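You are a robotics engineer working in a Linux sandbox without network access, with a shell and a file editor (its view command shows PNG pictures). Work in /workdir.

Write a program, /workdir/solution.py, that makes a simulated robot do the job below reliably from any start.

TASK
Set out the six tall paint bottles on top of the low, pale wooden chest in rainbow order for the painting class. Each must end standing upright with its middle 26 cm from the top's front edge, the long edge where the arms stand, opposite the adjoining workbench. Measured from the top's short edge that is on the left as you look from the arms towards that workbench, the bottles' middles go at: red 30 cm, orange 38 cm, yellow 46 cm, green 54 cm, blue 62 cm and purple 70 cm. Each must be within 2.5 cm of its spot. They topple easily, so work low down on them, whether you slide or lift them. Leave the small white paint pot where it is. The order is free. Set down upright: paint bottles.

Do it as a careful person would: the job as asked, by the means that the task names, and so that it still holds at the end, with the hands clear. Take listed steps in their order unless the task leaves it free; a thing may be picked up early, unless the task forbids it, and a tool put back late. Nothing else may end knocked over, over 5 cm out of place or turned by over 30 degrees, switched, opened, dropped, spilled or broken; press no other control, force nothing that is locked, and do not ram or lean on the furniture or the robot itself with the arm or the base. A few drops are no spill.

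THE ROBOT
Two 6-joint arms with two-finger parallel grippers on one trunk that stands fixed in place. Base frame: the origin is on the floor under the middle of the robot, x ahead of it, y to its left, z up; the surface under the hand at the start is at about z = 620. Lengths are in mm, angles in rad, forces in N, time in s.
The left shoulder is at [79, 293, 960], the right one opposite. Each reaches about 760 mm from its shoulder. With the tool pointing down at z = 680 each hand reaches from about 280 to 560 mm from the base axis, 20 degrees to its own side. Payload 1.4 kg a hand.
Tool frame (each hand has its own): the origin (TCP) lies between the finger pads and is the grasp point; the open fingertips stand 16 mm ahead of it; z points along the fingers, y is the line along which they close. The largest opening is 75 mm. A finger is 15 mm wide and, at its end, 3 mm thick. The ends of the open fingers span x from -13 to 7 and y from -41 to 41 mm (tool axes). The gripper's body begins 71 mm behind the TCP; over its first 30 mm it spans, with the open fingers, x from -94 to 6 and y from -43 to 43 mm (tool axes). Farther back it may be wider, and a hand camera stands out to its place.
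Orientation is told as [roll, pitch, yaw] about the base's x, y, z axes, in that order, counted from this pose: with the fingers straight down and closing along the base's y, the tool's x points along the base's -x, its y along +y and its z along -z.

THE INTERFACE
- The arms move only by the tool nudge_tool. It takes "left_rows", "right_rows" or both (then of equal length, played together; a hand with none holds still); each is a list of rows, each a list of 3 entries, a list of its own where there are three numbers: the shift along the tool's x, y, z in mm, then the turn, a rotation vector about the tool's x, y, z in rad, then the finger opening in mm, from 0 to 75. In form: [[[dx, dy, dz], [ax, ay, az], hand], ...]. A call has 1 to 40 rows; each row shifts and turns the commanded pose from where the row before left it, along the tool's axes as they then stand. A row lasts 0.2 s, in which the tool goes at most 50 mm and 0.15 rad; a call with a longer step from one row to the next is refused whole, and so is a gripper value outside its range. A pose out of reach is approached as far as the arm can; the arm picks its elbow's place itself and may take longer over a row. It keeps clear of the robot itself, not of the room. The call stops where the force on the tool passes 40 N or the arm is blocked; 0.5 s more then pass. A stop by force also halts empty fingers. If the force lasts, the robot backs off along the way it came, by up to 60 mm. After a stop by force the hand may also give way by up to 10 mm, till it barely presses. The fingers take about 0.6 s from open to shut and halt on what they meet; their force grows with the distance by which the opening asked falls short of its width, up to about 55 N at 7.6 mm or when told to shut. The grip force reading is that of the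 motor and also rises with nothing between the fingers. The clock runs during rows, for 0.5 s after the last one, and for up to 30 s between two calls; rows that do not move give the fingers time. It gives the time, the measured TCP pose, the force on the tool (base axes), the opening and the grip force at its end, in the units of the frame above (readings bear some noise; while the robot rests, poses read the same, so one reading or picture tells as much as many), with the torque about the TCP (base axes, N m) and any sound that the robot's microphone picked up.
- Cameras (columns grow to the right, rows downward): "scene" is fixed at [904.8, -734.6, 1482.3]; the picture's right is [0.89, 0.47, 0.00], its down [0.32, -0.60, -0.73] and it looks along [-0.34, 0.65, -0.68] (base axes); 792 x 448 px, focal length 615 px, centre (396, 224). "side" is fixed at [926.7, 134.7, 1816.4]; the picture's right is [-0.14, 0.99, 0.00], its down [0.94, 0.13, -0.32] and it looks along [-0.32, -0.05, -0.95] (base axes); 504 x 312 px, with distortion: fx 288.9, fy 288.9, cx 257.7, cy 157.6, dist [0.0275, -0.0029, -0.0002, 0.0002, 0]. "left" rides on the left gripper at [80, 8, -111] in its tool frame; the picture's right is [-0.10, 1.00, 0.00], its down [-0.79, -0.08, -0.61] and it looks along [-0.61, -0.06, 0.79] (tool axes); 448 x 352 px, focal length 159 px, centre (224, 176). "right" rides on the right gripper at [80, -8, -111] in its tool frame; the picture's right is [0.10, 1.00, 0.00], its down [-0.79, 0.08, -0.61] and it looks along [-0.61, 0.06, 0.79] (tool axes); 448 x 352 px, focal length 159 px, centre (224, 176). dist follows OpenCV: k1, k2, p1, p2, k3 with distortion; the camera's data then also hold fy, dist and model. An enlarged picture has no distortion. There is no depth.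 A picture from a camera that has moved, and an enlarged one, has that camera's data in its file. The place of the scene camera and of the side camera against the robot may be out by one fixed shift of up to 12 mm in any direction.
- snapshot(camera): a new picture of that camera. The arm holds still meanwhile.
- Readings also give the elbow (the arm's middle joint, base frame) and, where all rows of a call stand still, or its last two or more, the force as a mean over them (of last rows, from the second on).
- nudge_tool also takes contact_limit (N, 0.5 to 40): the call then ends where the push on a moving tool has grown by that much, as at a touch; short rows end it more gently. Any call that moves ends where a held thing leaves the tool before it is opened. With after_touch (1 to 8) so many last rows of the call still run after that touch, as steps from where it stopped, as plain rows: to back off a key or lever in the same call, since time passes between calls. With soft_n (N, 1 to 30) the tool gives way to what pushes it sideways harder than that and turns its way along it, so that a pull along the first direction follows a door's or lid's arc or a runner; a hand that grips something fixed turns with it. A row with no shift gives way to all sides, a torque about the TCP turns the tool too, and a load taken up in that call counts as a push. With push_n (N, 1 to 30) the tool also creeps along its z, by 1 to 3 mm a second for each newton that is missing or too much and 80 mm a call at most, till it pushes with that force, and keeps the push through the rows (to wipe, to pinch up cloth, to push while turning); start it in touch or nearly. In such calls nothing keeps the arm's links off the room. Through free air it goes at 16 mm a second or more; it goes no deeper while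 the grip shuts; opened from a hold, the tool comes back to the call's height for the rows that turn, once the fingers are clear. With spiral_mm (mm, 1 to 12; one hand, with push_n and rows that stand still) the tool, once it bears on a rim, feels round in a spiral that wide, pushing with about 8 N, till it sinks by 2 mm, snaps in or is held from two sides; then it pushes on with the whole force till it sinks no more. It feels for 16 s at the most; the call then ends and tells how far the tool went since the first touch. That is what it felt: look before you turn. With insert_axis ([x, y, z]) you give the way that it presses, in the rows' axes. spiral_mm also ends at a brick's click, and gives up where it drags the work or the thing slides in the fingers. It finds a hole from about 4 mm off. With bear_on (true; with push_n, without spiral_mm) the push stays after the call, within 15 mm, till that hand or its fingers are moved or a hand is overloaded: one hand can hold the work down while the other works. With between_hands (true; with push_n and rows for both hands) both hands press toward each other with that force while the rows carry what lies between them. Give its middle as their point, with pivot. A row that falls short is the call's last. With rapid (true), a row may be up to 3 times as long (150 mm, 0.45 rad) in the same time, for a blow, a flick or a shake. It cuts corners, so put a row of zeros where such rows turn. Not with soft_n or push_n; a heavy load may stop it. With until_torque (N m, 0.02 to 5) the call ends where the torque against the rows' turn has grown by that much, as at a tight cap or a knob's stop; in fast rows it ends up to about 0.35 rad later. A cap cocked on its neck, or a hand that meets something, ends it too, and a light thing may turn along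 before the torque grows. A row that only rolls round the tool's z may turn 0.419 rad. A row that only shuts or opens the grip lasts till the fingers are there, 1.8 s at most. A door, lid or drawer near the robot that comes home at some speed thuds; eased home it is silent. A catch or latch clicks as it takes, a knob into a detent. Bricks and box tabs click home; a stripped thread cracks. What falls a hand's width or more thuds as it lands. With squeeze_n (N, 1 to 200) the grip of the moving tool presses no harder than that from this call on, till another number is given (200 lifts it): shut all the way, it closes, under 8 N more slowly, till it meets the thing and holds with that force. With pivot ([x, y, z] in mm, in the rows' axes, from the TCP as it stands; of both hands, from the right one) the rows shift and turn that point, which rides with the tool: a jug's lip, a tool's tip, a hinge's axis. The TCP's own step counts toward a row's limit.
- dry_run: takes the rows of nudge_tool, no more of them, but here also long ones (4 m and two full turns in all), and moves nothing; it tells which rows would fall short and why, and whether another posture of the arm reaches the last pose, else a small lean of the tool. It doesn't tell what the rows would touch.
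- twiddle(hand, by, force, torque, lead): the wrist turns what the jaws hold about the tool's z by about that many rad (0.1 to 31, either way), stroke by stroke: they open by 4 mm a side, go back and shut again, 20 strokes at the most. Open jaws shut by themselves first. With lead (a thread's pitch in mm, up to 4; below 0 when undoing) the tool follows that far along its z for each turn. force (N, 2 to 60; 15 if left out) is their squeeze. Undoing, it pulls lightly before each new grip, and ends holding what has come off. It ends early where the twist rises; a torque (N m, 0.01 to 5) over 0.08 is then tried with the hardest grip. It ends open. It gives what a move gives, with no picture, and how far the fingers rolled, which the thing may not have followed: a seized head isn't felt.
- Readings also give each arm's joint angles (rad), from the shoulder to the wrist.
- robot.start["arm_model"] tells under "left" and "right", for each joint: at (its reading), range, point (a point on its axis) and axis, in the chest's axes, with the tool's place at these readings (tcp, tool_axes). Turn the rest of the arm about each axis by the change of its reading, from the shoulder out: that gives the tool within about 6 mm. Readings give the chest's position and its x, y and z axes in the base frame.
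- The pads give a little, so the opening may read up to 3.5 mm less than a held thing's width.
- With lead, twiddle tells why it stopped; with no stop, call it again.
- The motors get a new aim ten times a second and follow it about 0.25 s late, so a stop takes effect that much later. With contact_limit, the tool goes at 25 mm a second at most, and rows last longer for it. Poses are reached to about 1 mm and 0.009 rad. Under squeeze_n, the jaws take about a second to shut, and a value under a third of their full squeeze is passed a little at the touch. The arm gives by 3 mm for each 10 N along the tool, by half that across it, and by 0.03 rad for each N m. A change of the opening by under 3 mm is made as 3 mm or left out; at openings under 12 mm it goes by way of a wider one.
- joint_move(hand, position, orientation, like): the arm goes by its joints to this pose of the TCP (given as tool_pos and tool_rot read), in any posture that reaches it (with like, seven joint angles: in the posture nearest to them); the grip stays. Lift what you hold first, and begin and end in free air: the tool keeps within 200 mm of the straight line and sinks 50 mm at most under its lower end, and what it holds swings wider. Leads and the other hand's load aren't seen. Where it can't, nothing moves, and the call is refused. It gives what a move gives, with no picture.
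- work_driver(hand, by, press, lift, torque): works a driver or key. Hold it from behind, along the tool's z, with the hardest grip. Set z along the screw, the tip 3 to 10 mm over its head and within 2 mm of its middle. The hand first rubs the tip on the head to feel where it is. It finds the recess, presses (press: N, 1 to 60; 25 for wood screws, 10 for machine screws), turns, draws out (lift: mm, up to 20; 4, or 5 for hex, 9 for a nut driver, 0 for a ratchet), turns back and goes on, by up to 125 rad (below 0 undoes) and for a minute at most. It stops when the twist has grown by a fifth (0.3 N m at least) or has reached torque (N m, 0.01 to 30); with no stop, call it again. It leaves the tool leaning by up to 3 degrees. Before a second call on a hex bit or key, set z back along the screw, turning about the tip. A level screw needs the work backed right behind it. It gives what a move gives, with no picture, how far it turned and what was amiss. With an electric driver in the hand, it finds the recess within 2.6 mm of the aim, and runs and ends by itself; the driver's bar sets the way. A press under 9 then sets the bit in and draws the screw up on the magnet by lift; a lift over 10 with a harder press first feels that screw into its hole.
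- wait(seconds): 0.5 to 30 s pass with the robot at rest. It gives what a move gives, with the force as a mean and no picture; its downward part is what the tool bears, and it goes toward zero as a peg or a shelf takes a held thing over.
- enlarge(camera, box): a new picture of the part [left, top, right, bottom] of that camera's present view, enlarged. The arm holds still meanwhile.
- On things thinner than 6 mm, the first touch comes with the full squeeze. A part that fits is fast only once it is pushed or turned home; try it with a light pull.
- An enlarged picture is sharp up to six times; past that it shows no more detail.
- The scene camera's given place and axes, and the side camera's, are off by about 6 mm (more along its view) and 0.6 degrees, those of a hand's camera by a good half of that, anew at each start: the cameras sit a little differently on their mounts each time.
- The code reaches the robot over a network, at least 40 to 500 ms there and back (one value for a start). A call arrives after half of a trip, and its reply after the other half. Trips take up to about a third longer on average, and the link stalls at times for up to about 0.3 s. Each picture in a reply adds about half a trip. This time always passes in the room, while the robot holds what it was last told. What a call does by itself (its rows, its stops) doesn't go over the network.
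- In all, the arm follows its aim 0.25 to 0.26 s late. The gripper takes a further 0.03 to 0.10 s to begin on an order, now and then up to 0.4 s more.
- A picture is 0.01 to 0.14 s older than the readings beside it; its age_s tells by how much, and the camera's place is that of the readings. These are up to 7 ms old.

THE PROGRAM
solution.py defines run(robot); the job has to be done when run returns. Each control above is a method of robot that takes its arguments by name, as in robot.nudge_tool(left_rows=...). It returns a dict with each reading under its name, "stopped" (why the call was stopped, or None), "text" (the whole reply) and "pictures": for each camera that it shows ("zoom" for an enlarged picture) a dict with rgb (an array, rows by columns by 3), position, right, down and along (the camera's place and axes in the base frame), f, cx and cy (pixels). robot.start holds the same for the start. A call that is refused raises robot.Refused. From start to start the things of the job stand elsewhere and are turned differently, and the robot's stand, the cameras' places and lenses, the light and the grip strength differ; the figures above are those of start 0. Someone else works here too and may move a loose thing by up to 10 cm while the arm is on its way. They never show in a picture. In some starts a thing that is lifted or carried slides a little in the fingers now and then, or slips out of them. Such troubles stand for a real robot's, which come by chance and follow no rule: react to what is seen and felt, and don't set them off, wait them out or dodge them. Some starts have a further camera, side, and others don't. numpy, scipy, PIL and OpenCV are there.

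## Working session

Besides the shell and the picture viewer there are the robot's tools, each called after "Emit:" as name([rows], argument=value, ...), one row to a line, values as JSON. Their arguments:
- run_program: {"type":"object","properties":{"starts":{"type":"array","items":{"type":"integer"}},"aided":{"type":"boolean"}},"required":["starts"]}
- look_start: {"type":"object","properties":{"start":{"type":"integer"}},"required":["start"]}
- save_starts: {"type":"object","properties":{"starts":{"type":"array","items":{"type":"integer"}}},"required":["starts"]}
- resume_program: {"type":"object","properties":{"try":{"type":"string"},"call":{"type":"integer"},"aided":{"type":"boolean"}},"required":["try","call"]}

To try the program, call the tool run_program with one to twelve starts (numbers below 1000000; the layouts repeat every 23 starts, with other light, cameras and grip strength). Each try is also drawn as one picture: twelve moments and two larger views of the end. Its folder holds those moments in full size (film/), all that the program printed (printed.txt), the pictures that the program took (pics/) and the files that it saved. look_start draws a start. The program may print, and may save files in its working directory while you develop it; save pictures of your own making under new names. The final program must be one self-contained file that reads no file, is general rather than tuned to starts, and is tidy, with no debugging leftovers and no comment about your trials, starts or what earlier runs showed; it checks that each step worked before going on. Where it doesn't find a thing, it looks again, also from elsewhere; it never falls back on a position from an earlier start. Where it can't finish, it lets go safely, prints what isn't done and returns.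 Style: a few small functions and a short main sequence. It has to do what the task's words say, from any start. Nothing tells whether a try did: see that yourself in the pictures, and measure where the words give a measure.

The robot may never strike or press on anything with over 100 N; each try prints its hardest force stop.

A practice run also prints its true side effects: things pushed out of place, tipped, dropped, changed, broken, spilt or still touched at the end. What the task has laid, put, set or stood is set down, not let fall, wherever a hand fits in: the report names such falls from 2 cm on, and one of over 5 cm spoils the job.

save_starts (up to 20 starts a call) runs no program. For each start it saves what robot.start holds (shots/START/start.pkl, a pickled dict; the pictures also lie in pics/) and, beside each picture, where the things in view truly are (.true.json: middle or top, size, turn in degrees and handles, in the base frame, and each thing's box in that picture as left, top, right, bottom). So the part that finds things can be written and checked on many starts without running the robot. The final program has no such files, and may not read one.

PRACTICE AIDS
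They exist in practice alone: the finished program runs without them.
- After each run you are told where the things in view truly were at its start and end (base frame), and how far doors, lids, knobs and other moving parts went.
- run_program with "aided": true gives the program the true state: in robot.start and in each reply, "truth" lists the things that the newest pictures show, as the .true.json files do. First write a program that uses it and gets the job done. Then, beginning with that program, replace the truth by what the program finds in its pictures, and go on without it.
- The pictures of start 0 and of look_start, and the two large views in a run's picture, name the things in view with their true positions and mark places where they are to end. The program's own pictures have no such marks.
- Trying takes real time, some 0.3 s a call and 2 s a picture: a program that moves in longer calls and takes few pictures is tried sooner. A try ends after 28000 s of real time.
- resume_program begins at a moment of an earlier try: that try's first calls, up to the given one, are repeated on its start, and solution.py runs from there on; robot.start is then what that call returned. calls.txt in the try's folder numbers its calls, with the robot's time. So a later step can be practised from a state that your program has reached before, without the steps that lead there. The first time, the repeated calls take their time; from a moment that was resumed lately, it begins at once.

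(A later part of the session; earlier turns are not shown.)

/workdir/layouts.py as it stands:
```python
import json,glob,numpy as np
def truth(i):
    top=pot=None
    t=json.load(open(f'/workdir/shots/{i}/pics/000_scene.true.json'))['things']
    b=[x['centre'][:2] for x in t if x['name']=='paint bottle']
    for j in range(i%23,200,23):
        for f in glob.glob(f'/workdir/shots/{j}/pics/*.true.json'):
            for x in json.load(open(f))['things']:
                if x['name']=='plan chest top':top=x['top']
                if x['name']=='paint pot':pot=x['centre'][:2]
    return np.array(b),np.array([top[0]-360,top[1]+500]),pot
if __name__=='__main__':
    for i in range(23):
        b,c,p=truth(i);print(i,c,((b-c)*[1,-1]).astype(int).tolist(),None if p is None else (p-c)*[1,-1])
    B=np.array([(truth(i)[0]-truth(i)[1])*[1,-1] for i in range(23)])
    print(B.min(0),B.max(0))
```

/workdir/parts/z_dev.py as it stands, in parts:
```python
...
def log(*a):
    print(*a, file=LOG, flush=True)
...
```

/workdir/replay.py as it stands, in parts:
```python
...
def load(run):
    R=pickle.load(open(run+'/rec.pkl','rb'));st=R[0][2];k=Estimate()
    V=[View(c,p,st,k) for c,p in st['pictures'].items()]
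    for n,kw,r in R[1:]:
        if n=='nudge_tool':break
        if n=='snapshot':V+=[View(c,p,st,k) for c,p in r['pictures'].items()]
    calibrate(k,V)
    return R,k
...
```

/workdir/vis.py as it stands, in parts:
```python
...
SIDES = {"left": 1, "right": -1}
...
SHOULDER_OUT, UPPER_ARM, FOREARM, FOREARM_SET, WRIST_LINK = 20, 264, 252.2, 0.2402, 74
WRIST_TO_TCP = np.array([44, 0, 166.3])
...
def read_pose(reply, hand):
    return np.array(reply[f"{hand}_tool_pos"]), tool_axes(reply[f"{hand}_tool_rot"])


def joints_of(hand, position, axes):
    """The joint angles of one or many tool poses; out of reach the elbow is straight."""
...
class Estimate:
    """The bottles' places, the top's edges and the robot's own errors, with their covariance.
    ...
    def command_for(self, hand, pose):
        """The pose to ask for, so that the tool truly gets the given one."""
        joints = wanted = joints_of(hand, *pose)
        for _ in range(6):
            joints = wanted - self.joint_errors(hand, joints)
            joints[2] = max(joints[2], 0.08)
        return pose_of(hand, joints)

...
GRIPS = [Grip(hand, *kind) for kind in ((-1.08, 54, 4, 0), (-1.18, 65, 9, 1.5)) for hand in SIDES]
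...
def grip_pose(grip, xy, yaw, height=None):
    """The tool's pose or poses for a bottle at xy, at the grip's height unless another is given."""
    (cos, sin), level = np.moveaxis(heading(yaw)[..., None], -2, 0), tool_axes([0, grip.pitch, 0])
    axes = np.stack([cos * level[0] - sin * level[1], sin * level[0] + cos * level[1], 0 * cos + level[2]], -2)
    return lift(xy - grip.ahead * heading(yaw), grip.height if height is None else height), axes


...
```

View /workdir/runs/014_start2/film.png

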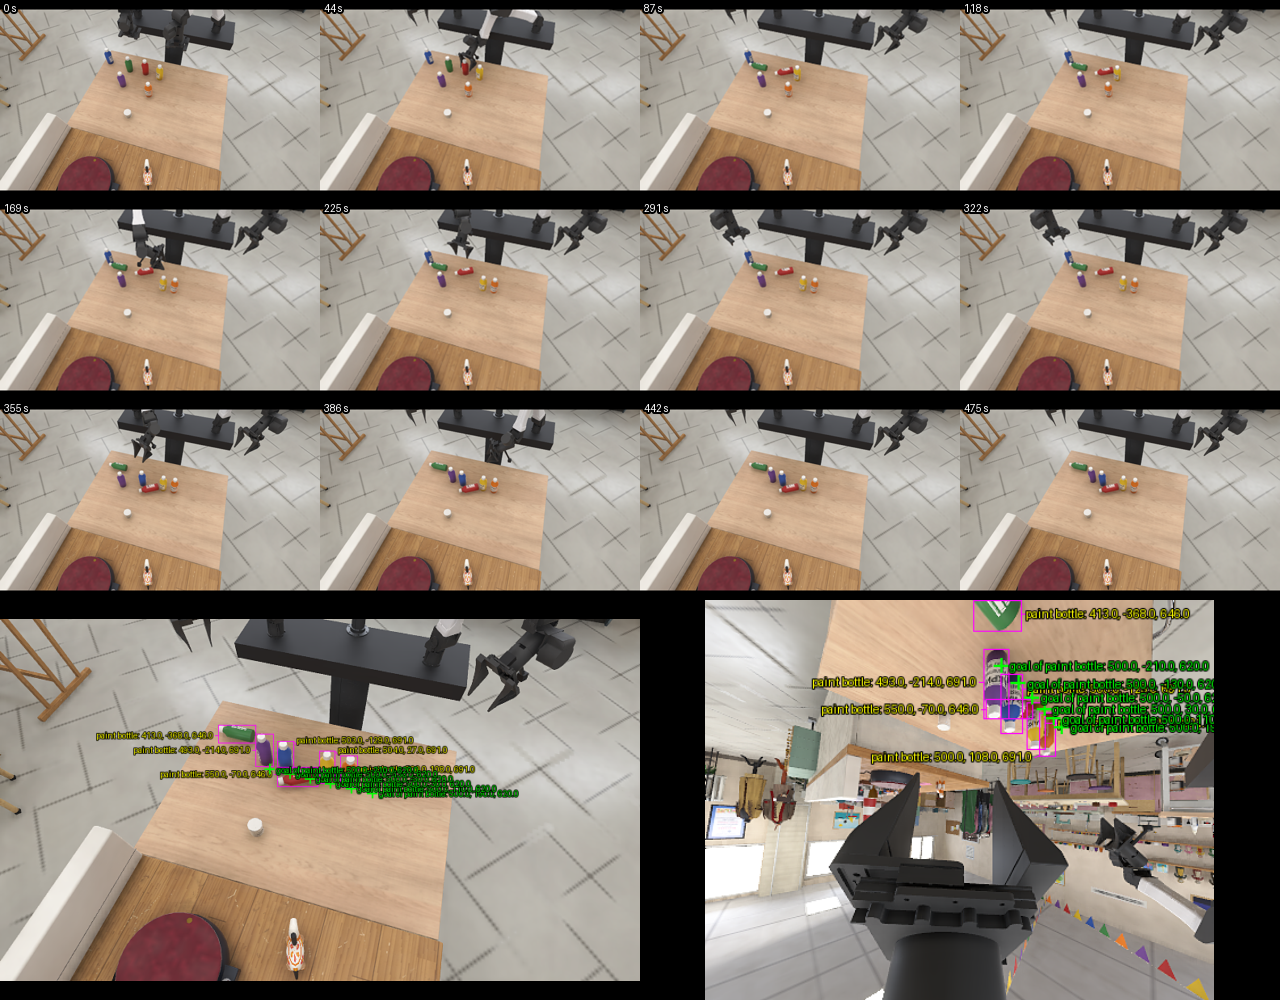

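```bash
cd /workdir && python -c "
import pickle
R=pickle.load(open('runs/014_start2/rec.pkl','rb'))
for i in range(35,42):
    n,kw,r=R[i]
    print(i,n,[k for k in r.keys()] if i==36 else '')
    print(r['text'][:900]); print('stopped',r['stopped']); print()
"; sed -n 30,72p runs/014_start19/log.txt | cut -c1-170
```

```text
35 nudge_tool 
t: 46.2
left_tool_pos: [378.5, -158.4, 695.7]
left_tool_rot: [-0.187, -1.105, -0.093]
left_contact_force: [-0.1, 2.0, 2.4]
left_mean force: [-1.05, 2.16, 2.44]
left_torque: [-0.02, 0.0, -0.03]
left_grip_width: 50.3
left_grip_force: 21.0
left_joint angles: [1.131, 1.166, 0.0, 1.641, -0.606, 2.293, 0.543]
left_elbow: [172.0, 62.1, 1064.1]
right_tool_pos: [340.0, -440.1, 977.2]
right_tool_rot: [-0.007, -0.817, 0.707]
right_contact_force: [2.1, -3.8, 0.7]
right_mean force: [1.96, -2.87, 1.1]
right_torque: [-0.03, 0.04, 0.06]
right_grip_width: 75.1
right_grip_force: 0.0
right_joint angles: [-0.757, 0.035, 0.0, 1.883, 1.1, 0.761, -1.41]
right_elbow: [81.0, -319.9, 1224.3]
left joints allow a turn about the tool's z of: [1.047, -1.396]
chest position: [0.0, -0.0, 959.9]
chest axes: [[1.0, 0.0, 0.0], [0.0, 1.0, 0.0], [0.0, 0.0, 1.0]]
stopped None

36 nudge_tool ['stopped', 'text', 't', 'left_tool_pos', 'left_tool_rot', 'left_contact_force', 'left_torque', 'left_grip_width', 'left_grip_force', 'left_joint angles', 'left_elbow', 'left hand out of reach, approached as far as the arm can', 'right_tool_pos', 'right_tool_rot', 'right_contact_force', 'right_torque', 'right_grip_width', 'right_grip_force', 'right_joint angles', 'right_elbow', "left joints allow a turn about the tool's z of", 'chest position', 'chest axes', 'truth', 'pictures']
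t: 48.5
left_tool_pos: [342.6, -139.9, 698.3]
left_tool_rot: [-0.153, -1.143, -0.511]
left_contact_force: [0.5, -3.3, -1.7]
left_torque: [0.1, 0.06, 0.07]
left_grip_width: 50.3
left_grip_force: 20.1
left_joint angles: [1.098, 1.1, 0.0, 1.977, -1.049, 1.951, 0.251]
left_elbow: [176.0, 73.0, 1080.2]
left hand out of reach, approached as far as the arm can: row 8 (row 8: the arm would meet the robot's body; short by 4.0 mm and 0.035 rad)
right_tool_pos: [340.0, -440.1, 977.2]
right_tool_rot: [-0.007, -0.817, 0.707]
right_contact_force: [2.3, -2.5, 0.4]
right_torque: [-0.05, 0.07, 0.01]
right_grip_width: 75.1
right_grip_force: 0.0
right_joint angles: [-0.757, 0.035, 0.0, 1.883, 1.1, 0.761, -1.41]
right_elbow: [81.0, -319.9, 1224.3]
left joints allow a turn about the tool's z of: [0.0, -1.745]
chest position: [0.0, -0.0, 959.9]
chest axes: [[1.0, 0.0, 0.0], [0.0, 1.0, 0.0], [0.0, 0.0, 1.0]]
stopped None

37 nudge_tool 
t: 50.7
left_tool_pos: [349.2, -73.1, 696.7]
left_tool_rot: [-0.211, -1.161, -0.475]
left_contact_force: [-0.6, -2.8, -0.6]
left_torque: [-0.04, -0.04, 0.07]
left_grip_width: 50.3
left_grip_force: 19.9
left_joint angles: [0.983, 1.084, 0.0, 2.227, -1.326, 1.826, 0.201]
left_elbow: [200.8, 88.9, 1082.9]
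left hand out of reach, approached as far as the arm can: row 7 (row 7: the arm would meet the robot's body; short by 7.0 mm and 0.0 rad)
right_tool_pos: [340.0, -440.1, 977.2]
right_tool_rot: [-0.007, -0.817, 0.707]
right_contact_force: [1.6, -2.6, 0.7]
right_torque: [-0.02, 0.05, 0.0]
right_grip_width: 75.1
right_grip_force: 0.1
right_joint angles: [-0.757, 0.035, 0.0, 1.883, 1.1, 0.761, -1.41]
right_elbow: [81.0, -319.9, 1224.3]
left joints allow a turn about the tool's z of: [0.0, -1.92]
chest position: [0.0, -0.0, 959.9]
chest axes: [[1.0, 0.0, 0.0], [0.0, 1.0, 0.0], [0.0, 0.0, 1.0]]
stopped None

38 nudge_tool 
t: 51.6
left_tool_pos: [349.2, -73.1, 696.7]
left_tool_rot: [-0.211, -1.161, -0.475]
left_contact_force: [-0.2, -2.4, 0.2]
left_torque: [-0.09, 0.01, 0.03]
left_grip_width: 50.3
left_grip_force: 19.7
left_joint angles: [0.983, 1.084, 0.0, 2.227, -1.326, 1.826, 0.201]
left_elbow: [200.8, 88.9, 1082.9]
left hand out of reach, approached as far as the arm can: row 1 (row 1: the arm would meet the robot's body; short by 3.0 mm and 0.0 rad)
right_tool_pos: [340.0, -440.1, 977.2]
right_tool_rot: [-0.007, -0.817, 0.707]
right_contact_force: [1.8, -3.1, 1.1]
right_torque: [-0.08, 0.08, -0.02]
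right_grip_width: 75.1
right_grip_force: 0.0
right_joint angles: [-0.757, 0.035, 0.0, 1.883, 1.1, 0.761, -1.41]
right_elbow: [81.0, -319.9, 1224.3]
left joints allow a turn about the tool's z of: [0.0, -1.92]
chest position: [0.0, -0.0, 959.9]
chest axes: [[1.0, 0.0, 0.0], [0.0, 1.0, 0.0], [0.0, 0.0, 1.0]]
stopped None

39 nudge_tool 
t: 52.5
left_tool_pos: [349.2, -73.1, 696.7]
left_tool_rot: [-0.211, -1.161, -0.476]
left_contact_force: [0.0, -2.3, 0.8]
left_torque: [-0.08, -0.06, 0.0]
left_grip_width: 50.3
left_grip_force: 20.2
left_joint angles: [0.983, 1.084, 0.0, 2.227, -1.326, 1.826, 0.201]
left_elbow: [200.8, 88.9, 1082.9]
left hand out of reach, approached as far as the arm can: row 1 (row 1: the arm would meet the robot's body; short by 3.0 mm and 0.0 rad)
right_tool_pos: [340.0, -440.1, 977.2]
right_tool_rot: [-0.007, -0.817, 0.707]
right_contact_force: [1.1, -3.7, 0.2]
right_torque: [0.0, 0.05, -0.03]
right_grip_width: 75.1
right_grip_force: 0.0
right_joint angles: [-0.757, 0.035, 0.0, 1.883, 1.1, 0.761, -1.41]
right_elbow: [81.0, -319.9, 1224.3]
left joints allow a turn about the tool's z of: [0.0, -1.92]
chest position: [0.0, -0.0, 959.9]
chest axes: [[1.0, 0.0, 0.0], [0.0, 1.0, 0.0], [0.0, 0.0, 1.0]]
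stopped None

40 nudge_tool 
t: 53.8
left_tool_pos: [346.9, -67.6, 691.5]
left_tool_rot: [-0.171, -1.138, -0.513]
left_contact_force: [-0.6, -1.6, -1.9]
left_mean force: [-0.35, -1.44, -1.61]
left_torque: [-0.05, -0.08, 0.05]
left_grip_width: 63.2
left_grip_force: 0.8
left_joint angles: [0.979, 1.084, 0.0, 2.236, -1.309, 1.824, 0.195]
left_elbow: [201.0, 90.0, 1082.8]
right_tool_pos: [340.0, -440.1, 977.2]
right_tool_rot: [-0.007, -0.817, 0.707]
right_contact_force: [2.6, -3.5, 0.8]
right_mean force: [2.05, -2.88, 0.88]
right_torque: [-0.02, 0.06, 0.03]
right_grip_width: 75.1
right_grip_force: 0.1
right_joint angles: [-0.757, 0.035, 0.0, 1.883, 1.1, 0.761, -1.41]
right_elbow: [81.0, -319.9, 1224.3]
left joints allow a turn about the tool's z of: [0.0, -1.92]
chest position: [0.0, -0.0, 959.9]
chest axes: [[1.0, 0.0, 0.0], [0.0, 1.0, 0.0], [0.0, 0.0, 1.0]]
stopped None

41 nudge_tool 
t: 56.2
left_tool_pos: [448.6, -282.1, 733.5]
left_tool_rot: [-0.318, -1.12, -0.011]
left_contact_force: [-1.3, 1.0, -0.6]
left_torque: [0.02, -0.04, -0.11]
left_grip_width: 63.2
left_grip_force: 0.0
left_joint angles: [1.105, 1.672, 0.0, 0.351, 0.101, 2.236, 0.513]
left_elbow: [187.1, 47.1, 933.1]
left hand out of reach, approached as far as the arm can: row 8 (row 8: the arm is stretched; short by 24.0 mm and 0.035 rad)
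right_tool_pos: [340.0, -440.1, 977.2]
right_tool_rot: [-0.007, -0.817, 0.707]
right_contact_force: [1.7, -3.4, 1.1]
right_torque: [-0.02, 0.08, -0.03]
right_grip_width: 75.1
right_grip_force: 0.0
right_joint angles: [-0.757, 0.035, 0.0, 1.883, 1.1, 0.761, -1.41]
right_elbow: [81.0, -319.9, 1224.3]
left joints allow a turn about the tool's z of: [0.0, 0.0]
chest position: [0.0, -0.0, 959.9]
chest axes: [[1.0, 0.0, 0.0], [0.0, 1.0, 0.0], [0.0, 0.0, 1.0]]
stopped None

  61 80.7 joint l 0 tcp [452.4   2.  900.7] F [-0.  1.  2.] w 75.2 rel 3,0 tilt 0 foot 0 
  62 82.1 nudge l 4 tcp [451.4   0.8 808.1] F [0. 1. 3.] w 75.2 rel 3,2 tilt 0 foot 0 
look 65 seen 222333 jump [2. 1. 2. 1. 0. 1.] miss [192. 227. 125. 125.   3.   6.] pot [784. -78.] off [1.7 0.3] err [1. 1. 2. 0. 1. 3.]
  67 88.8 nudge l 6 tcp [451.1   2.  674.2] F [-2.  1.  3.] w 75.2 rel 5,1 tilt 0 foot 0 
  68 91.2 nudge l 2 tcp [451.8   0.9 674.1] F [-1.  2.  3.] w 50.4 rel 4,2 tilt 0 foot 0 
  grip 54.1 2.8 shift [-0.9 -2.2]
  69 93.8 nudge l 14 tcp [359.1  20.3 674.3] F [ 2.  1. -1.] w 50.4 rel 6,3 tilt 1 foot 0 
  70 94.8 nudge l 15 tcp [359.1  20.3 674.3] F [ 1.  0. -0.] w 50.4 rel 6,3 tilt 1 foot 0 
  71 96.0 nudge l 2 tcp [357.6  23.1 673.1] F [ 2.  2. -2.] w 63.2 rel 7,-1 tilt 0 foot 0 
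  !!MOVED 72 paint bottle [393.0, 12.0, 691.0] tilt 0 32
  72 98.6 nudge l 10 tcp [426.3 -16.9 895.4] F [ 0. -1. -4.] w 63.2 rel -33,28 tilt 0 foot 0 
look 76 seen 231244 jump [31.  1.  1.  2.  1.  1.] miss [207. 228. 124. 126.   3.   5.] pot [784. -84.] off [0.4 0.5] err [2. 4. 1. 1. 2. 2.]
MOVE green left  12 [ 386.4 -100.5] [501.8 -50.6] [  0.  -97.5] 79 mingap 29
  77 101.1 joint l 0 tcp [381.7 -99.7 897.7] F [-3.  9.  0.] w 63.2 rel 5,-2 tilt 0 foot 0 
  78 102.5 nudge l 4 tcp [ 382.8 -103.   806.9] F [-1.  2.  4.] w 75.2 rel 4,1 tilt 0 foot 0 
look 81 seen 221233 jump [0. 1. 0. 0. 1. 1.] miss [207. 228. 124. 126.   3.   5.] pot [784. -78.] off [0.2 0.5] err [2. 3. 0. 1. 1. 2.]
  83 109.2 nudge l 6 tcp [ 382.1 -103.7  677.4] F [-1.  4.  2.] w 75.2 rel 4,2 tilt 0 foot 0 
  84 111.6 nudge l 2 tcp [ 383.3 -104.4  677.2] F [-1.  1.  2.] w 50.4 rel 3,2 tilt 0 foot 0 
  grip 57.2 3.6 shift [ 0.6 -2.7]
  85 113.7 nudge l 40 tcp [ 365.7 -102.8  677.8] F [ 1. -3. -3.] w 50.4 rel 2,1 tilt 0 foot 0 
  86 114.5 nudge l 40 tcp [ 365.7 -102.8  677.9] F [ 1. -3. -3.] w 50.4 rel 2,1 tilt 0 foot 0 
  87 116.8 nudge l 9 tcp [ 432.8 -173.   678.4] F [-4.  7.  4.] w 50.4 rel 2,-1 tilt 1 foot 0 
  88 125.4 nudge l 40 tcp [367.7 -93.4 677.9] F [ 2. -2.  1.] w 50.4 rel 4,3 tilt 2 foot 0 
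  89 126.8 nudge l 9 tcp [367.7 -93.4 677.8] F [ 3. -2. -0.] w 50.4 rel 4,3 tilt 2 foot 0 
  90 128.0 nudge l 2 tcp [365.2 -89.7 673.9] F [ 2. -1. -2.] w 63.2 rel 9,-1 tilt 0 foot 0 
  91 130.0 nudge l 20 tcp [ 407.  -208.1  706.7] F [-2.  8.  4.] w 63.6 rel -24,15 tilt 16 foot -2 
look 95 seen 131233 jump [  2.   2.   2. 111.   1.   2.] miss [208. 227. 124. 199.   2.   5.] pot [784. -78.] off [-0.9  0.6] err [ 1.  1.  1. 10.  1.  2.]
MOVE green left  12 [ 377.5 -205.8] [500.3 -49.5] [-67.5 -97.5] 81 mingap 30
  !!MOVED 96 paint bottle [377.0, -177.0, 691.0] tilt 0 20
  96 133.3 joint l 0 tcp [ 375.2 -200.6  884.6] F [ 4. -7. -1.] w 63.2 rel -22,10 tilt 0 foot 0 
  97 134.7 nudge l 4 tcp [ 376.7 -203.3  804.9] F [-1. -0.  2.] w 75.2 rel -25,10 tilt 0 foot 0 
look 100 seen 121233 jump [ 0.  0.  0. 30.  1.  0.] miss [208. 227. 124. 177.   3.   6.] pot [784. -78.] off [-0.9  1.5] err [0. 2. 0. 0. 1. 2.]
  102 136.8 nudge l 2 tcp [ 375.8 -202.7  803.8] F [-1.  1.  2.] w 75.2 rel -25,11 tilt 0 foot 0 
  103 138.8 nudge l 7 tcp [ 373.9 -202.5  884. ] F [ 1. -2. -3.] w 75.2 rel -24,12 tilt 0 foot 0 
TROUBLE things are not where they were
look 108 seen 432444 jump [1. 0. 1. 2. 1. 1.] miss [208. 227. 123. 177.   4.   6.] pot [778. -84.] off [-0.7  0.4] err [1. 1. 0. 0. 1. 2.]
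MOVE green left  12 [ 376.3 -176.1] [500.6 -50. ] [-67.5 -97.5] 80 mingap 29
  109 144.5 joint l 0 tcp [ 372.4 -170.5  897.6] F [-4.  4.  0.] w 75.2 rel 7,1 tilt 0 foot 0 
  110 145.9 nudge l 4 tcp [ 375.3 -175.1  807.3] F [ 1. -1.  4.] w 75.2 rel 2,0 tilt 0 foot 0 
look 113 seen 221233 jump [0. 0. 0. 0. 0. 0.] miss [208. 227. 123. 177.   3.   5.] pot [784. -78.] off [-0.6  0.5] err [0. 2. 0. 0. 1. 2.]
  115 152.8 nudge l 6 tcp [ 373.8 -169.2  676.7] F [-2.  3.  5.] w 75.2 rel 8,-0 tilt 0 foot 0 
  116 155.0 nudge l 2 tcp [ 374.6 -170.5  678.4] F [-1.  1.  2.] w 50.4 rel 6,1 tilt 0 foot 0 
  grip 58.4 4.8 shift [0.8 1.5]
```

```bash
cd /workdir; cat reach.py | head -60; cat runs/003_start22/printed.txt | head -30 | cut -c1-400; ls runs/003_start22 runs/004_start3 runs/005_start0 runs/006_start23
```

```text
from kin import *
import cv2
LO=np.array([-2.58,-1.53,.04,-1.536,.035,-2.059]);HI=np.array([3.0,2.059,3.05,1.536,3.107,2.059])
xs=np.arange(240,800,10);ys=np.arange(-500,550,10);yaws=np.radians(np.arange(-180,180,10))
ims=[]
for (pitch,h) in [(-60,45),(-65,55),(-45,70),(30,42),(40,42),(0,86)]:
    X,Y,Z=np.meshgrid(xs,ys,yaws,indexing='ij')
    R=np.stack([rot([0,np.radians(pitch),y]) for y in yaws])[None,None]
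    P=np.stack([X,Y,0*X+620+h],-1)
    q,sl=ik('left',P,np.broadcast_to(R,X.shape+(3,3)))
    ok=(sl>2)&(q>LO+.05).all(-1)&(q<HI-.05).all(-1)
    im=np.full((56*7,105*7,3),255,'u1')
    for i in range(1,56,5):
        for j in range(0,105,5):
            c=np.array([j*7+17,i*7+10])
            cv2.circle(im,c,1,(0,0,0),-1)
            for k in np.nonzero(ok[i,j])[0]:
                s=1 if pitch>0 else -1
                cv2.line(im,c,(c+16*s*np.array([np.sin(yaws[k]),np.cos(yaws[k])])).astype(int),(200,0,0),1)
        cv2.putText(im,str(xs[i]),(0,i*7+10),0,.35,(0,0,255))
    for j in range(0,105,10):cv2.putText(im,str(ys[j]),(j*7+7,388),0,.35,(0,0,255))
    cv2.putText(im,f'{pitch} {h}',(30,370),0,.6,(0,100,0),2)
    ims.append(im)
cv2.imwrite('m0.png',np.vstack([np.hstack(ims[i:i+2]) for i in range(0,len(ims),2)]))
runs/003_start22:
pics

runs/004_start3:
calls.txt
film
film.png
pics
printed.txt
solution.py
views.pkl

runs/005_start0:
calls.txt
film
film.png
pics
printed.txt
shots.pkl
solution.py

runs/006_start23:
calls.txt
film
film.png
pics
printed.txt
shots.pkl
solution.pycat: runs/003_start22/printed.txt: No such file or directory
```

```bash
cd /workdir && cat > shortf.py <<'E'
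import pickle,glob,sys
import numpy as np
from vis import *
np.set_printoptions(precision=2,suppress=True,linewidth=200)
for f in sorted(glob.glob('runs/%s*/rec.pkl'%sys.argv[1])):
    R=pickle.load(open(f,'rb'))
    for i,(n,kw,r) in enumerate(R):
        for k in r:
            if 'out of reach' in k:
                h=k.split()[0]; p,A=read_pose(r,h); J=joints_of(h,p,A)
                w=p-A@WRIST_TO_TCP
                dip=J[1]+J[2]+FOREARM_SET+J[3]-np.pi/2
                w0=w-WRIST_LINK*np.array([np.cos(dip)*np.cos(J[0]),np.cos(dip)*np.sin(J[0]),-np.sin(dip)])
                print(f[5:17],i,h[0],r[k][:90],'\n     tcp',p.round(),'J',J,'wrist',w.round(),'w0',w0.round())
E
python shortf.py 01
```

```text
014_start10/ 55 l row 1 (row 1: the arm can't take that pose from this posture; short by 0.0 mm and 0.052 ra 
     tcp [494. -78. 687.] J [-0.52  1.27  1.18 -0.44 -0.88  0.66] wrist [484.  56. 795.] w0 [434.  84. 842.]
014_start12/ 118 l row 6 (row 6: the arm would meet the robot's body; short by 10.0 mm and 0.0 rad) 
     tcp [323. 191. 690.] J [-0.86  0.87  2.25 -0.39  1.1  -1.48] wrist [217. 119. 804.] w0 [209. 128. 877.]
014_start19/ 69 l row 10 (row 10: the arm would meet the robot's body; short by 5.0 mm and 0.035 rad) 
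     tcp [351.  14. 680.] J [-1.08  0.99  1.83 -0.4   1.01 -1.09] wrist [227. -10. 798.] w0 [211.  19. 864.]
014_start19/ 70 l row 2 (row 2: the arm would meet the robot's body; short by 3.0 mm and 0.0 rad) 
     tcp [351.  14. 680.] J [-1.08  0.99  1.84 -0.4   1.01 -1.09] wrist [227. -10. 798.] w0 [211.  20. 864.]
014_start19/ 85 l row 7 (row 7: the arm would meet the robot's body; short by 5.0 mm and 0.052 rad) 
     tcp [ 358. -109.  689.] J [-1.12  1.09  1.69 -0.83  0.67 -0.46] wrist [238. -63. 804.] w0 [211.  -9. 846.]
014_start19/ 86 l row 1 (row 1: the arm would meet the robot's body; short by 10.0 mm and 0.017 rad) 
     tcp [ 358. -109.  689.] J [-1.12  1.09  1.69 -0.83  0.67 -0.46] wrist [238. -63. 804.] w0 [211.  -9. 846.]
014_start19/ 89 l row 4 (row 4: the arm would meet the robot's body; short by 3.0 mm and 0.0 rad) 
     tcp [360. -99. 690.] J [-1.07  1.09  1.79 -1.04  0.51 -0.34] wrist [245. -35. 801.] w0 [214.  21. 837.]
014_start19/ 91 l row 7 (row 7: the arm is stretched; short by 8.0 mm and 0.035 rad) 
     tcp [ 402. -215.  716.] J [-1.18  1.61  0.18  0.61  1.   -1.07] wrist [ 276. -223.  832.] w0 [ 262. -190.  897.]
014_start2/r 36 l row 8 (row 8: the arm would meet the robot's body; short by 4.0 mm and 0.035 rad) 
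     tcp [ 343. -140.  698.] J [-1.1   1.1   1.74 -1.05  0.38 -0.25] wrist [240. -54. 807.] w0 [210.   6. 839.]
014_start2/r 37 l row 7 (row 7: the arm would meet the robot's body; short by 7.0 mm and 0.0 rad) 
     tcp [349. -73. 697.] J [-0.98  1.09  1.99 -1.33  0.26 -0.2 ] wrist [248.  18. 802.] w0 [210.  74. 832.]
014_start2/r 38 l row 1 (row 1: the arm would meet the robot's body; short by 3.0 mm and 0.0 rad) 
     tcp [349. -73. 697.] J [-0.98  1.09  1.99 -1.33  0.26 -0.2 ] wrist [248.  18. 802.] w0 [210.  74. 832.]
014_start2/r 39 l row 1 (row 1: the arm would meet the robot's body; short by 3.0 mm and 0.0 rad) 
     tcp [349. -73. 697.] J [-0.98  1.09  1.99 -1.33  0.25 -0.2 ] wrist [248.  18. 802.] w0 [211.  75. 832.]
014_start2/r 41 l row 8 (row 8: the arm is stretched; short by 24.0 mm and 0.035 rad) 
     tcp [ 449. -282.  734.] J [-1.1   1.66  0.13  0.09  0.66 -0.51] wrist [ 326. -229.  842.] w0 [ 298. -173.  881.]
014_start4/r 83 l row 6 (row 6: the arm would meet the robot's body; short by 16.0 mm and 0.0 rad) 
     tcp [348.  28. 701.] J [-1.07  0.92  1.91 -0.38  1.05 -1.15] wrist [222.   1. 814.] w0 [207.  30. 881.]
014_start4/r 104 l row 1 (row 1: the arm would meet the robot's body; short by 31.0 mm and 0.017 rad) 
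     tcp [362. 214. 684.] J [-0.66  1.    2.35 -1.11  0.97 -0.9 ] wrist [247. 155. 797.] w0 [210. 183. 855.]
```

```bash
cd /workdir; for s in 0:12 1:65 10:26 10:51 10:64 19:12 4:12; do f=runs/014_start${s%:*}/log.txt; n=${s#*:}; sed -n "$((n-4)),$((n+1))p" $f | cut -c1-130; echo; done; python -c "
import pickle
R=pickle.load(open('runs/014_start10/rec.pkl','rb'))
for i in range(53,57):
    n,kw,r=R[i]
    print(i,r['left_tool_pos'],r['left_tool_rot'],r['left_joint angles'],r['left_torque'])
"
```

```text
  grip 60.1 1.6 shift [-0.3 -1.4]
  36 60.3 nudge l 12 tcp [496.8 -85.2 680.5] F [-1.  2.  2.] w 49.5 rel -1,-1 tilt 2 foot 0 
  37 61.9 nudge l 3 tcp [497.7 -84.  680.7] F [ 3. -7. -1.] w 49.5 rel -1,0 tilt 2 foot 0 
  38 63.2 nudge l 2 tcp [497.8 -75.  674.8] F [ 1. -4.  0.] w 63.6 rel -2,-7 tilt 0 foot 0 
  !!MOVED 39 paint bottle [498.0, -78.0, 691.0] tilt 0 5
  39 65.6 nudge l 7 tcp [493.6 -72.  877.9] F [ 0.  2. -2.] w 63.6 rel 0,-5 tilt 0 foot 0 

  grip 57.4 2.3 shift [-5.  9.]
  104 156.4 nudge l 2 tcp [499.1 -26.  678.1] F [ 3. -2. -3.] w 49.2 rel -3,-1 tilt 0 foot 0 
  105 157.5 nudge l 2 tcp [498.7 -25.3 678. ] F [ 5. -1. -2.] w 49.2 rel -3,-1 tilt 1 foot 0 
  106 158.7 nudge l 2 tcp [493.3 -22.3 673.1] F [ 4. -2. -2.] w 63.3 rel 0,5 tilt 0 foot 0 
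  !!MOVED 107 paint bottle [497.0, -18.0, 691.0] tilt 0 5
  107 160.8 nudge l 7 tcp [490.9 -21.5 884.3] F [-1.  0. -3.] w 63.1 rel -1,3 tilt 0 foot 0 

  52 95.0 nudge l 40 tcp [530.  -58.  671.9] F [ 6. -4. -3.] w 49.0 rel 9,-1 tilt 2 foot 0 
  53 96.3 nudge l 2 tcp [510.3 -65.3 671.9] F [ 6. -2. -0.] w 49.0 rel 8,-2 tilt 2 foot 0 
  54 98.0 nudge l 4 tcp [503.4 -66.2 671.4] F [ 4. -2. -0.] w 48.7 rel 9,-1 tilt 3 foot -1 
  55 99.8 nudge l 2 tcp [504.2 -65.  671.8] F [ 2. -1. -1.] w 62.9 rel 10,2 tilt 0 foot 0 
  !!MOVED 56 paint bottle [500.0, -78.0, 691.0] tilt 0 4
  56 102.4 nudge l 8 tcp [489.3 -57.2 879. ] F [-1.  2. -3.] w 62.9 rel 15,10 tilt 0 foot 0 

  grip 47.2 8.1 shift [-1.7 -0.3]
  85 157.2 nudge l 34 tcp [503.6  95.1 666.3] F [ 4.  0. -2.] w 50.2 rel 7,2 tilt 1 foot 0 
  86 158.6 nudge l 2 tcp [502.3  94.4 666.1] F [3. 1. 1.] w 50.2 rel 7,2 tilt 1 foot 0 
  87 160.1 nudge l 2 tcp [501.2  92.6 666. ] F [2. 0. 1.] w 63.2 rel 5,5 tilt 0 foot 0 
  !!MOVED 88 paint bottle [501.0, 82.0, 691.0] tilt 0 5
  88 162.4 nudge l 7 tcp [494.8  91.9 881. ] F [ 1. -0. -4.] w 63.2 rel 5,6 tilt 0 foot 0 

  grip 56.3 7.2 shift [ 0.5 -1.8]
  101 186.8 nudge l 26 tcp [502.2 174.2 675.8] F [3. 2. 1.] w 49.6 rel 3,2 tilt 1 foot 0 
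  102 188.1 nudge l 2 tcp [502.  174.1 675.3] F [4. 2. 0.] w 49.6 rel 2,2 tilt 1 foot 0 
  103 189.7 nudge l 2 tcp [499.4 173.1 674.8] F [-0.  0.  1.] w 62.6 rel 2,6 tilt 0 foot 0 
  !!MOVED 104 paint bottle [498.0, 164.0, 691.0] tilt 0 5
  104 192.0 nudge l 7 tcp [490.  172.2 882.3] F [-2. -1. -3.] w 62.6 rel 2,9 tilt 0 foot 0 

  grip 54.2 3.4 shift [ 1.1 -2. ]
  36 45.6 nudge r 7 tcp [ 504.1 -138.8  675. ] F [ 2. -2. -1.] w 49.6 rel 2,-1 tilt 0 foot 0 
  37 46.8 nudge r 3 tcp [ 505.2 -133.   674.7] F [ 2. -2.  1.] w 49.6 rel 2,-1 tilt 0 foot 0 
  38 48.9 nudge r 2 tcp [ 500.1 -127.8  672.3] F [ 4. -1. -2.] w 62.4 rel -2,-7 tilt 0 foot 0 
  !!MOVED 39 paint bottle [498.0, -130.0, 691.0] tilt 0 6
  39 50.9 nudge r 7 tcp [ 494.7 -129.   884.9] F [ 0. -0. -3.] w 62.4 rel -1,-6 tilt 0 foot 0 

  grip 56.6 2.8 shift [ 0.2 -0.9]
  36 53.7 nudge l 20 tcp [540.5 237.4 677. ] F [-7.  4.  2.] w 49.6 rel 4,-1 tilt 1 foot 0 
  37 56.0 nudge l 3 tcp [545.7 246.6 676.3] F [ 2. -4. -0.] w 49.6 rel 3,0 tilt 0 foot 0 
  38 57.4 nudge l 2 tcp [544.5 252.1 676. ] F [-2.  2.  1.] w 62.8 rel 0,-4 tilt 0 foot 0 
  !!MOVED 39 paint bottle [552.0, 249.0, 691.0] tilt 0 4
  39 59.6 nudge l 7 tcp [541.1 258.9 884.2] F [-1.  1. -3.] w 62.8 rel -4,-6 tilt 0 foot 0 

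53 [500.5, -78.4, 687.3] [0.192, -1.141, -1.735] [0.517, 1.288, 0.0, 1.381, -0.401, 0.689, -0.661] [0.04, 0.15, 0.08]
54 [493.4, -79.3, 686.9] [0.208, -1.145, -1.754] [0.525, 1.276, 0.0, 1.422, -0.44, 0.693, -0.656] [0.03, 0.1, 0.05]
55 [494.3, -78.1, 687.3] [0.211, -1.143, -1.756] [0.524, 1.276, 0.0, 1.422, -0.44, 0.693, -0.658] [0.01, 0.01, -0.07]
56 [479.3, -67.4, 895.7] [0.286, -1.15, -1.805] [0.522, 0.674, 0.0, 1.635, -0.093, 0.709, -0.646] [-0.02, -0.11, -0.04]
```

```bash
cd /workdir && cat > relstat.py <<'E'
import re,glob,sys
import numpy as np
np.set_printoptions(precision=1,suppress=True,linewidth=200)
rows=[]
for f in sorted(glob.glob('runs/%s*/log.txt'%sys.argv[1])):
    txt=open(f).read()
    for blk in txt.split('MOVE ')[1:]:
        if '  grip ' not in blk: continue
        head=blk.split('\n')[0]
        arr=[np.array(a.split(),float) for a in re.findall(r'\[([^\]]*)\]',head)]
        end,yaw=arr[1],np.radians(arr[2][1])
        pre,post=blk.split('  grip ')
        ahead=float(post.split()[1])
        L=[(np.array(m[0].split(),float),np.array(m[1].split(),float),float(m[2]),m[3]) for m in re.findall(r'tcp \[([^\]]*)\] F \[([^\]]*)\] w (\S+)(.*)',post)]
        held=[l for l in L if l[2]<56]; op=[l for l in L if l[2]>56]
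        if len(held)<2: continue
        fw=np.array([np.cos(yaw),np.sin(yaw)]); lf=np.array([-fw[1],fw[0]])
        tgt=end-ahead*fw
        g=lambda d:[d[:2]@fw,d[:2]@lf]
        rows.append(g(held[-2][0][:2]-tgt)+g(held[-1][0][:2]-tgt)+g(op[0][0]-held[-1][0])+[op[0][0][2]-held[-1][0][2]]+g(op[1][0]-held[-1][0]))
R=np.array(rows); R=R[np.hypot(R[:,0],R[:,1])<30]
print(len(R)); print('cols: lag(f,l) aftercorr(f,l) jump(f,l,z) top(f,l)')
print('mean',R.mean(0)); print('sd',R.std(0)); print('max',abs(R).max(0))
E
python relstat.py 014
```

```text
73
cols: lag(f,l) aftercorr(f,l) jump(f,l,z) top(f,l)
mean [-1.9  0.4  0.6 -0.5  0.5  0.1 -0.4 -0.5  0.4]
sd [2.8 3.4 1.4 2.1 1.9 2.7 1.4 3.1 5.4]
max [ 7.9 13.1  5.   5.9  7.5  8.7  5.9 10.6 14.1]
```

```bash
cd /workdir && cat evalplan.py; cat > beamoff.py <<'E'
import pickle,glob
from vis import *
import re
np.set_printoptions(precision=1,suppress=True,linewidth=200)
for f in sorted(glob.glob('runs/01[34]*/log.txt')):
    l=open(f).read().strip().split('\n')[-1]
    A=[np.array(a.split(),float) for a in re.findall(r'\[([^\]]*)\]',l)[:2]]
    out=[]
    for h,a in zip(SIDES,A):
        k=Estimate(); k.state[k.parts['arm',h]][:9]=np.r_[np.radians(a[:6]),a[6:9]]
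        s=SIDES[h]
        for xy,yaw in (((380,-100*s),-.3*s),((340,50*s),.9*s),((330,250*s),1.1*s)):
            p,R=grip_pose(GRIPS[0]._replace(hand=h),np.array(xy,float),yaw)
            def w0(p,R):
                J=joints_of(h,p,R); return (p-R@WRIST_TO_TCP)[0]-WRIST_LINK*np.sin(J[1]+J[2]+FOREARM_SET+J[3])*np.cos(J[0])
            out.append(w0(*k.command_for(h,(p,R)))-w0(p,R))
    print(f[5:16],np.array(out))
E
python beamoff.py
```

```text
from vis import *
import sys,time
from layouts import truth
np.set_printoptions(precision=1,suppress=True,linewidth=200)
def world(i,rng=None,arm=None):
    b,co,pot=truth(i);k=Estimate();b=b.astype(float)
    if rng is not None:
        for _ in range(100):
            j=rng.integers(6);a=rng.uniform(0,7);p=b[j]+rng.uniform(40,100)*heading(a)
            if np.linalg.norm(np.delete(b,j,0)-p,axis=1).min()>75 and p[0]>co[0]+35 and co[1]-960<p[1]<co[1]-40 and min(np.hypot(*(p-[60,300*s])) for s in(1,-1))<704:b[j]=p;break
    for n,p in zip(PAINTS,b):k.loosen(n,0,p)
    k.loosen('top',0,[co[0]+360,co[1]-500,0]);k.pot=np.array(pot or (780,0.))
    if arm is not None:
        DQ=np.load('dq.npy')
        for m,(h,s) in enumerate(SIDES.items()):e=DQ[(2*arm+m)%24];k.state[k.parts['arm',h]]=np.r_[e[6:12]*[-s,1,1,1,s,-s],e[14:17]]
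    return k
if __name__=='__main__':
  seed=int(sys.argv[1])
  for i in (map(int,sys.argv[2:]) if sys.argv[2:] else range(23)):
    k=world(i,np.random.default_rng(seed*100+i) if seed>1 else None,None);t=time.time();P=Planner(k);M=P.plan(list(PAINTS),Counter());t1=time.time()
    out=[]
    for m in M:
        w=P.way(m);g=gap(m.grip,52,w[:,:2],w[:,2],m.others).min()
        out.append(f"{m.name[0]}{m.grip.hand[0].upper()}{'!' if m.grip.cost else ''}{m.room.gap}/{g}{'P' if np.linalg.norm(m.end-k.goal(m.name))>1 else ''}({len(w)})")
    done=sum(np.linalg.norm([m.end for m in M if m.name==n][-1]-k.goal(n))<1 for n in {m.name for m in M})
    print(i,'OK' if done==6 else 'FAIL',*out,round(t1-t,1),round(time.time()-t1,1),flush=True)
013_start13 [ -5.1  -6.8  -4.5 -21.7 -26.7 -20.5]
013_start22 [ 1.2  0.8  1.3 -6.3 -8.2 -6. ]
014_start0/ [11.  12.  10.8  6.9  7.8  5.6]
014_start1/ [ 5.3  5.5  4.9 11.3 11.5 12.9]
014_start10 [-15.1 -19.1 -13.2  -2.   -3.   -2.4]
014_start12 [-11.8 -15.3  -9.3   6.7   7.2   6.3]
014_start17 [-14.1 -17.3 -13.7   4.6   5.    3.9]
014_start19 [ -8.4 -10.7  -8.1  -3.7  -5.3  -2.7]
014_start2/ [3.4 2.7 4.4 4.9 5.3 3.8]
014_start21 [ -2.   -3.3  -1.5 -11.3 -14.1 -10.7]
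014_start3/ [-11.3 -13.3 -12.3  -5.7  -7.4  -5.6]
014_start4/ [-3.8 -5.7 -2.1  3.8  3.3  4.5]
014_start5/ [13.  14.2 13.   8.7  9.3  8.7]
014_start9/ [-2.5 -4.3 -0.6 -7.4 -9.2 -8. ]
```

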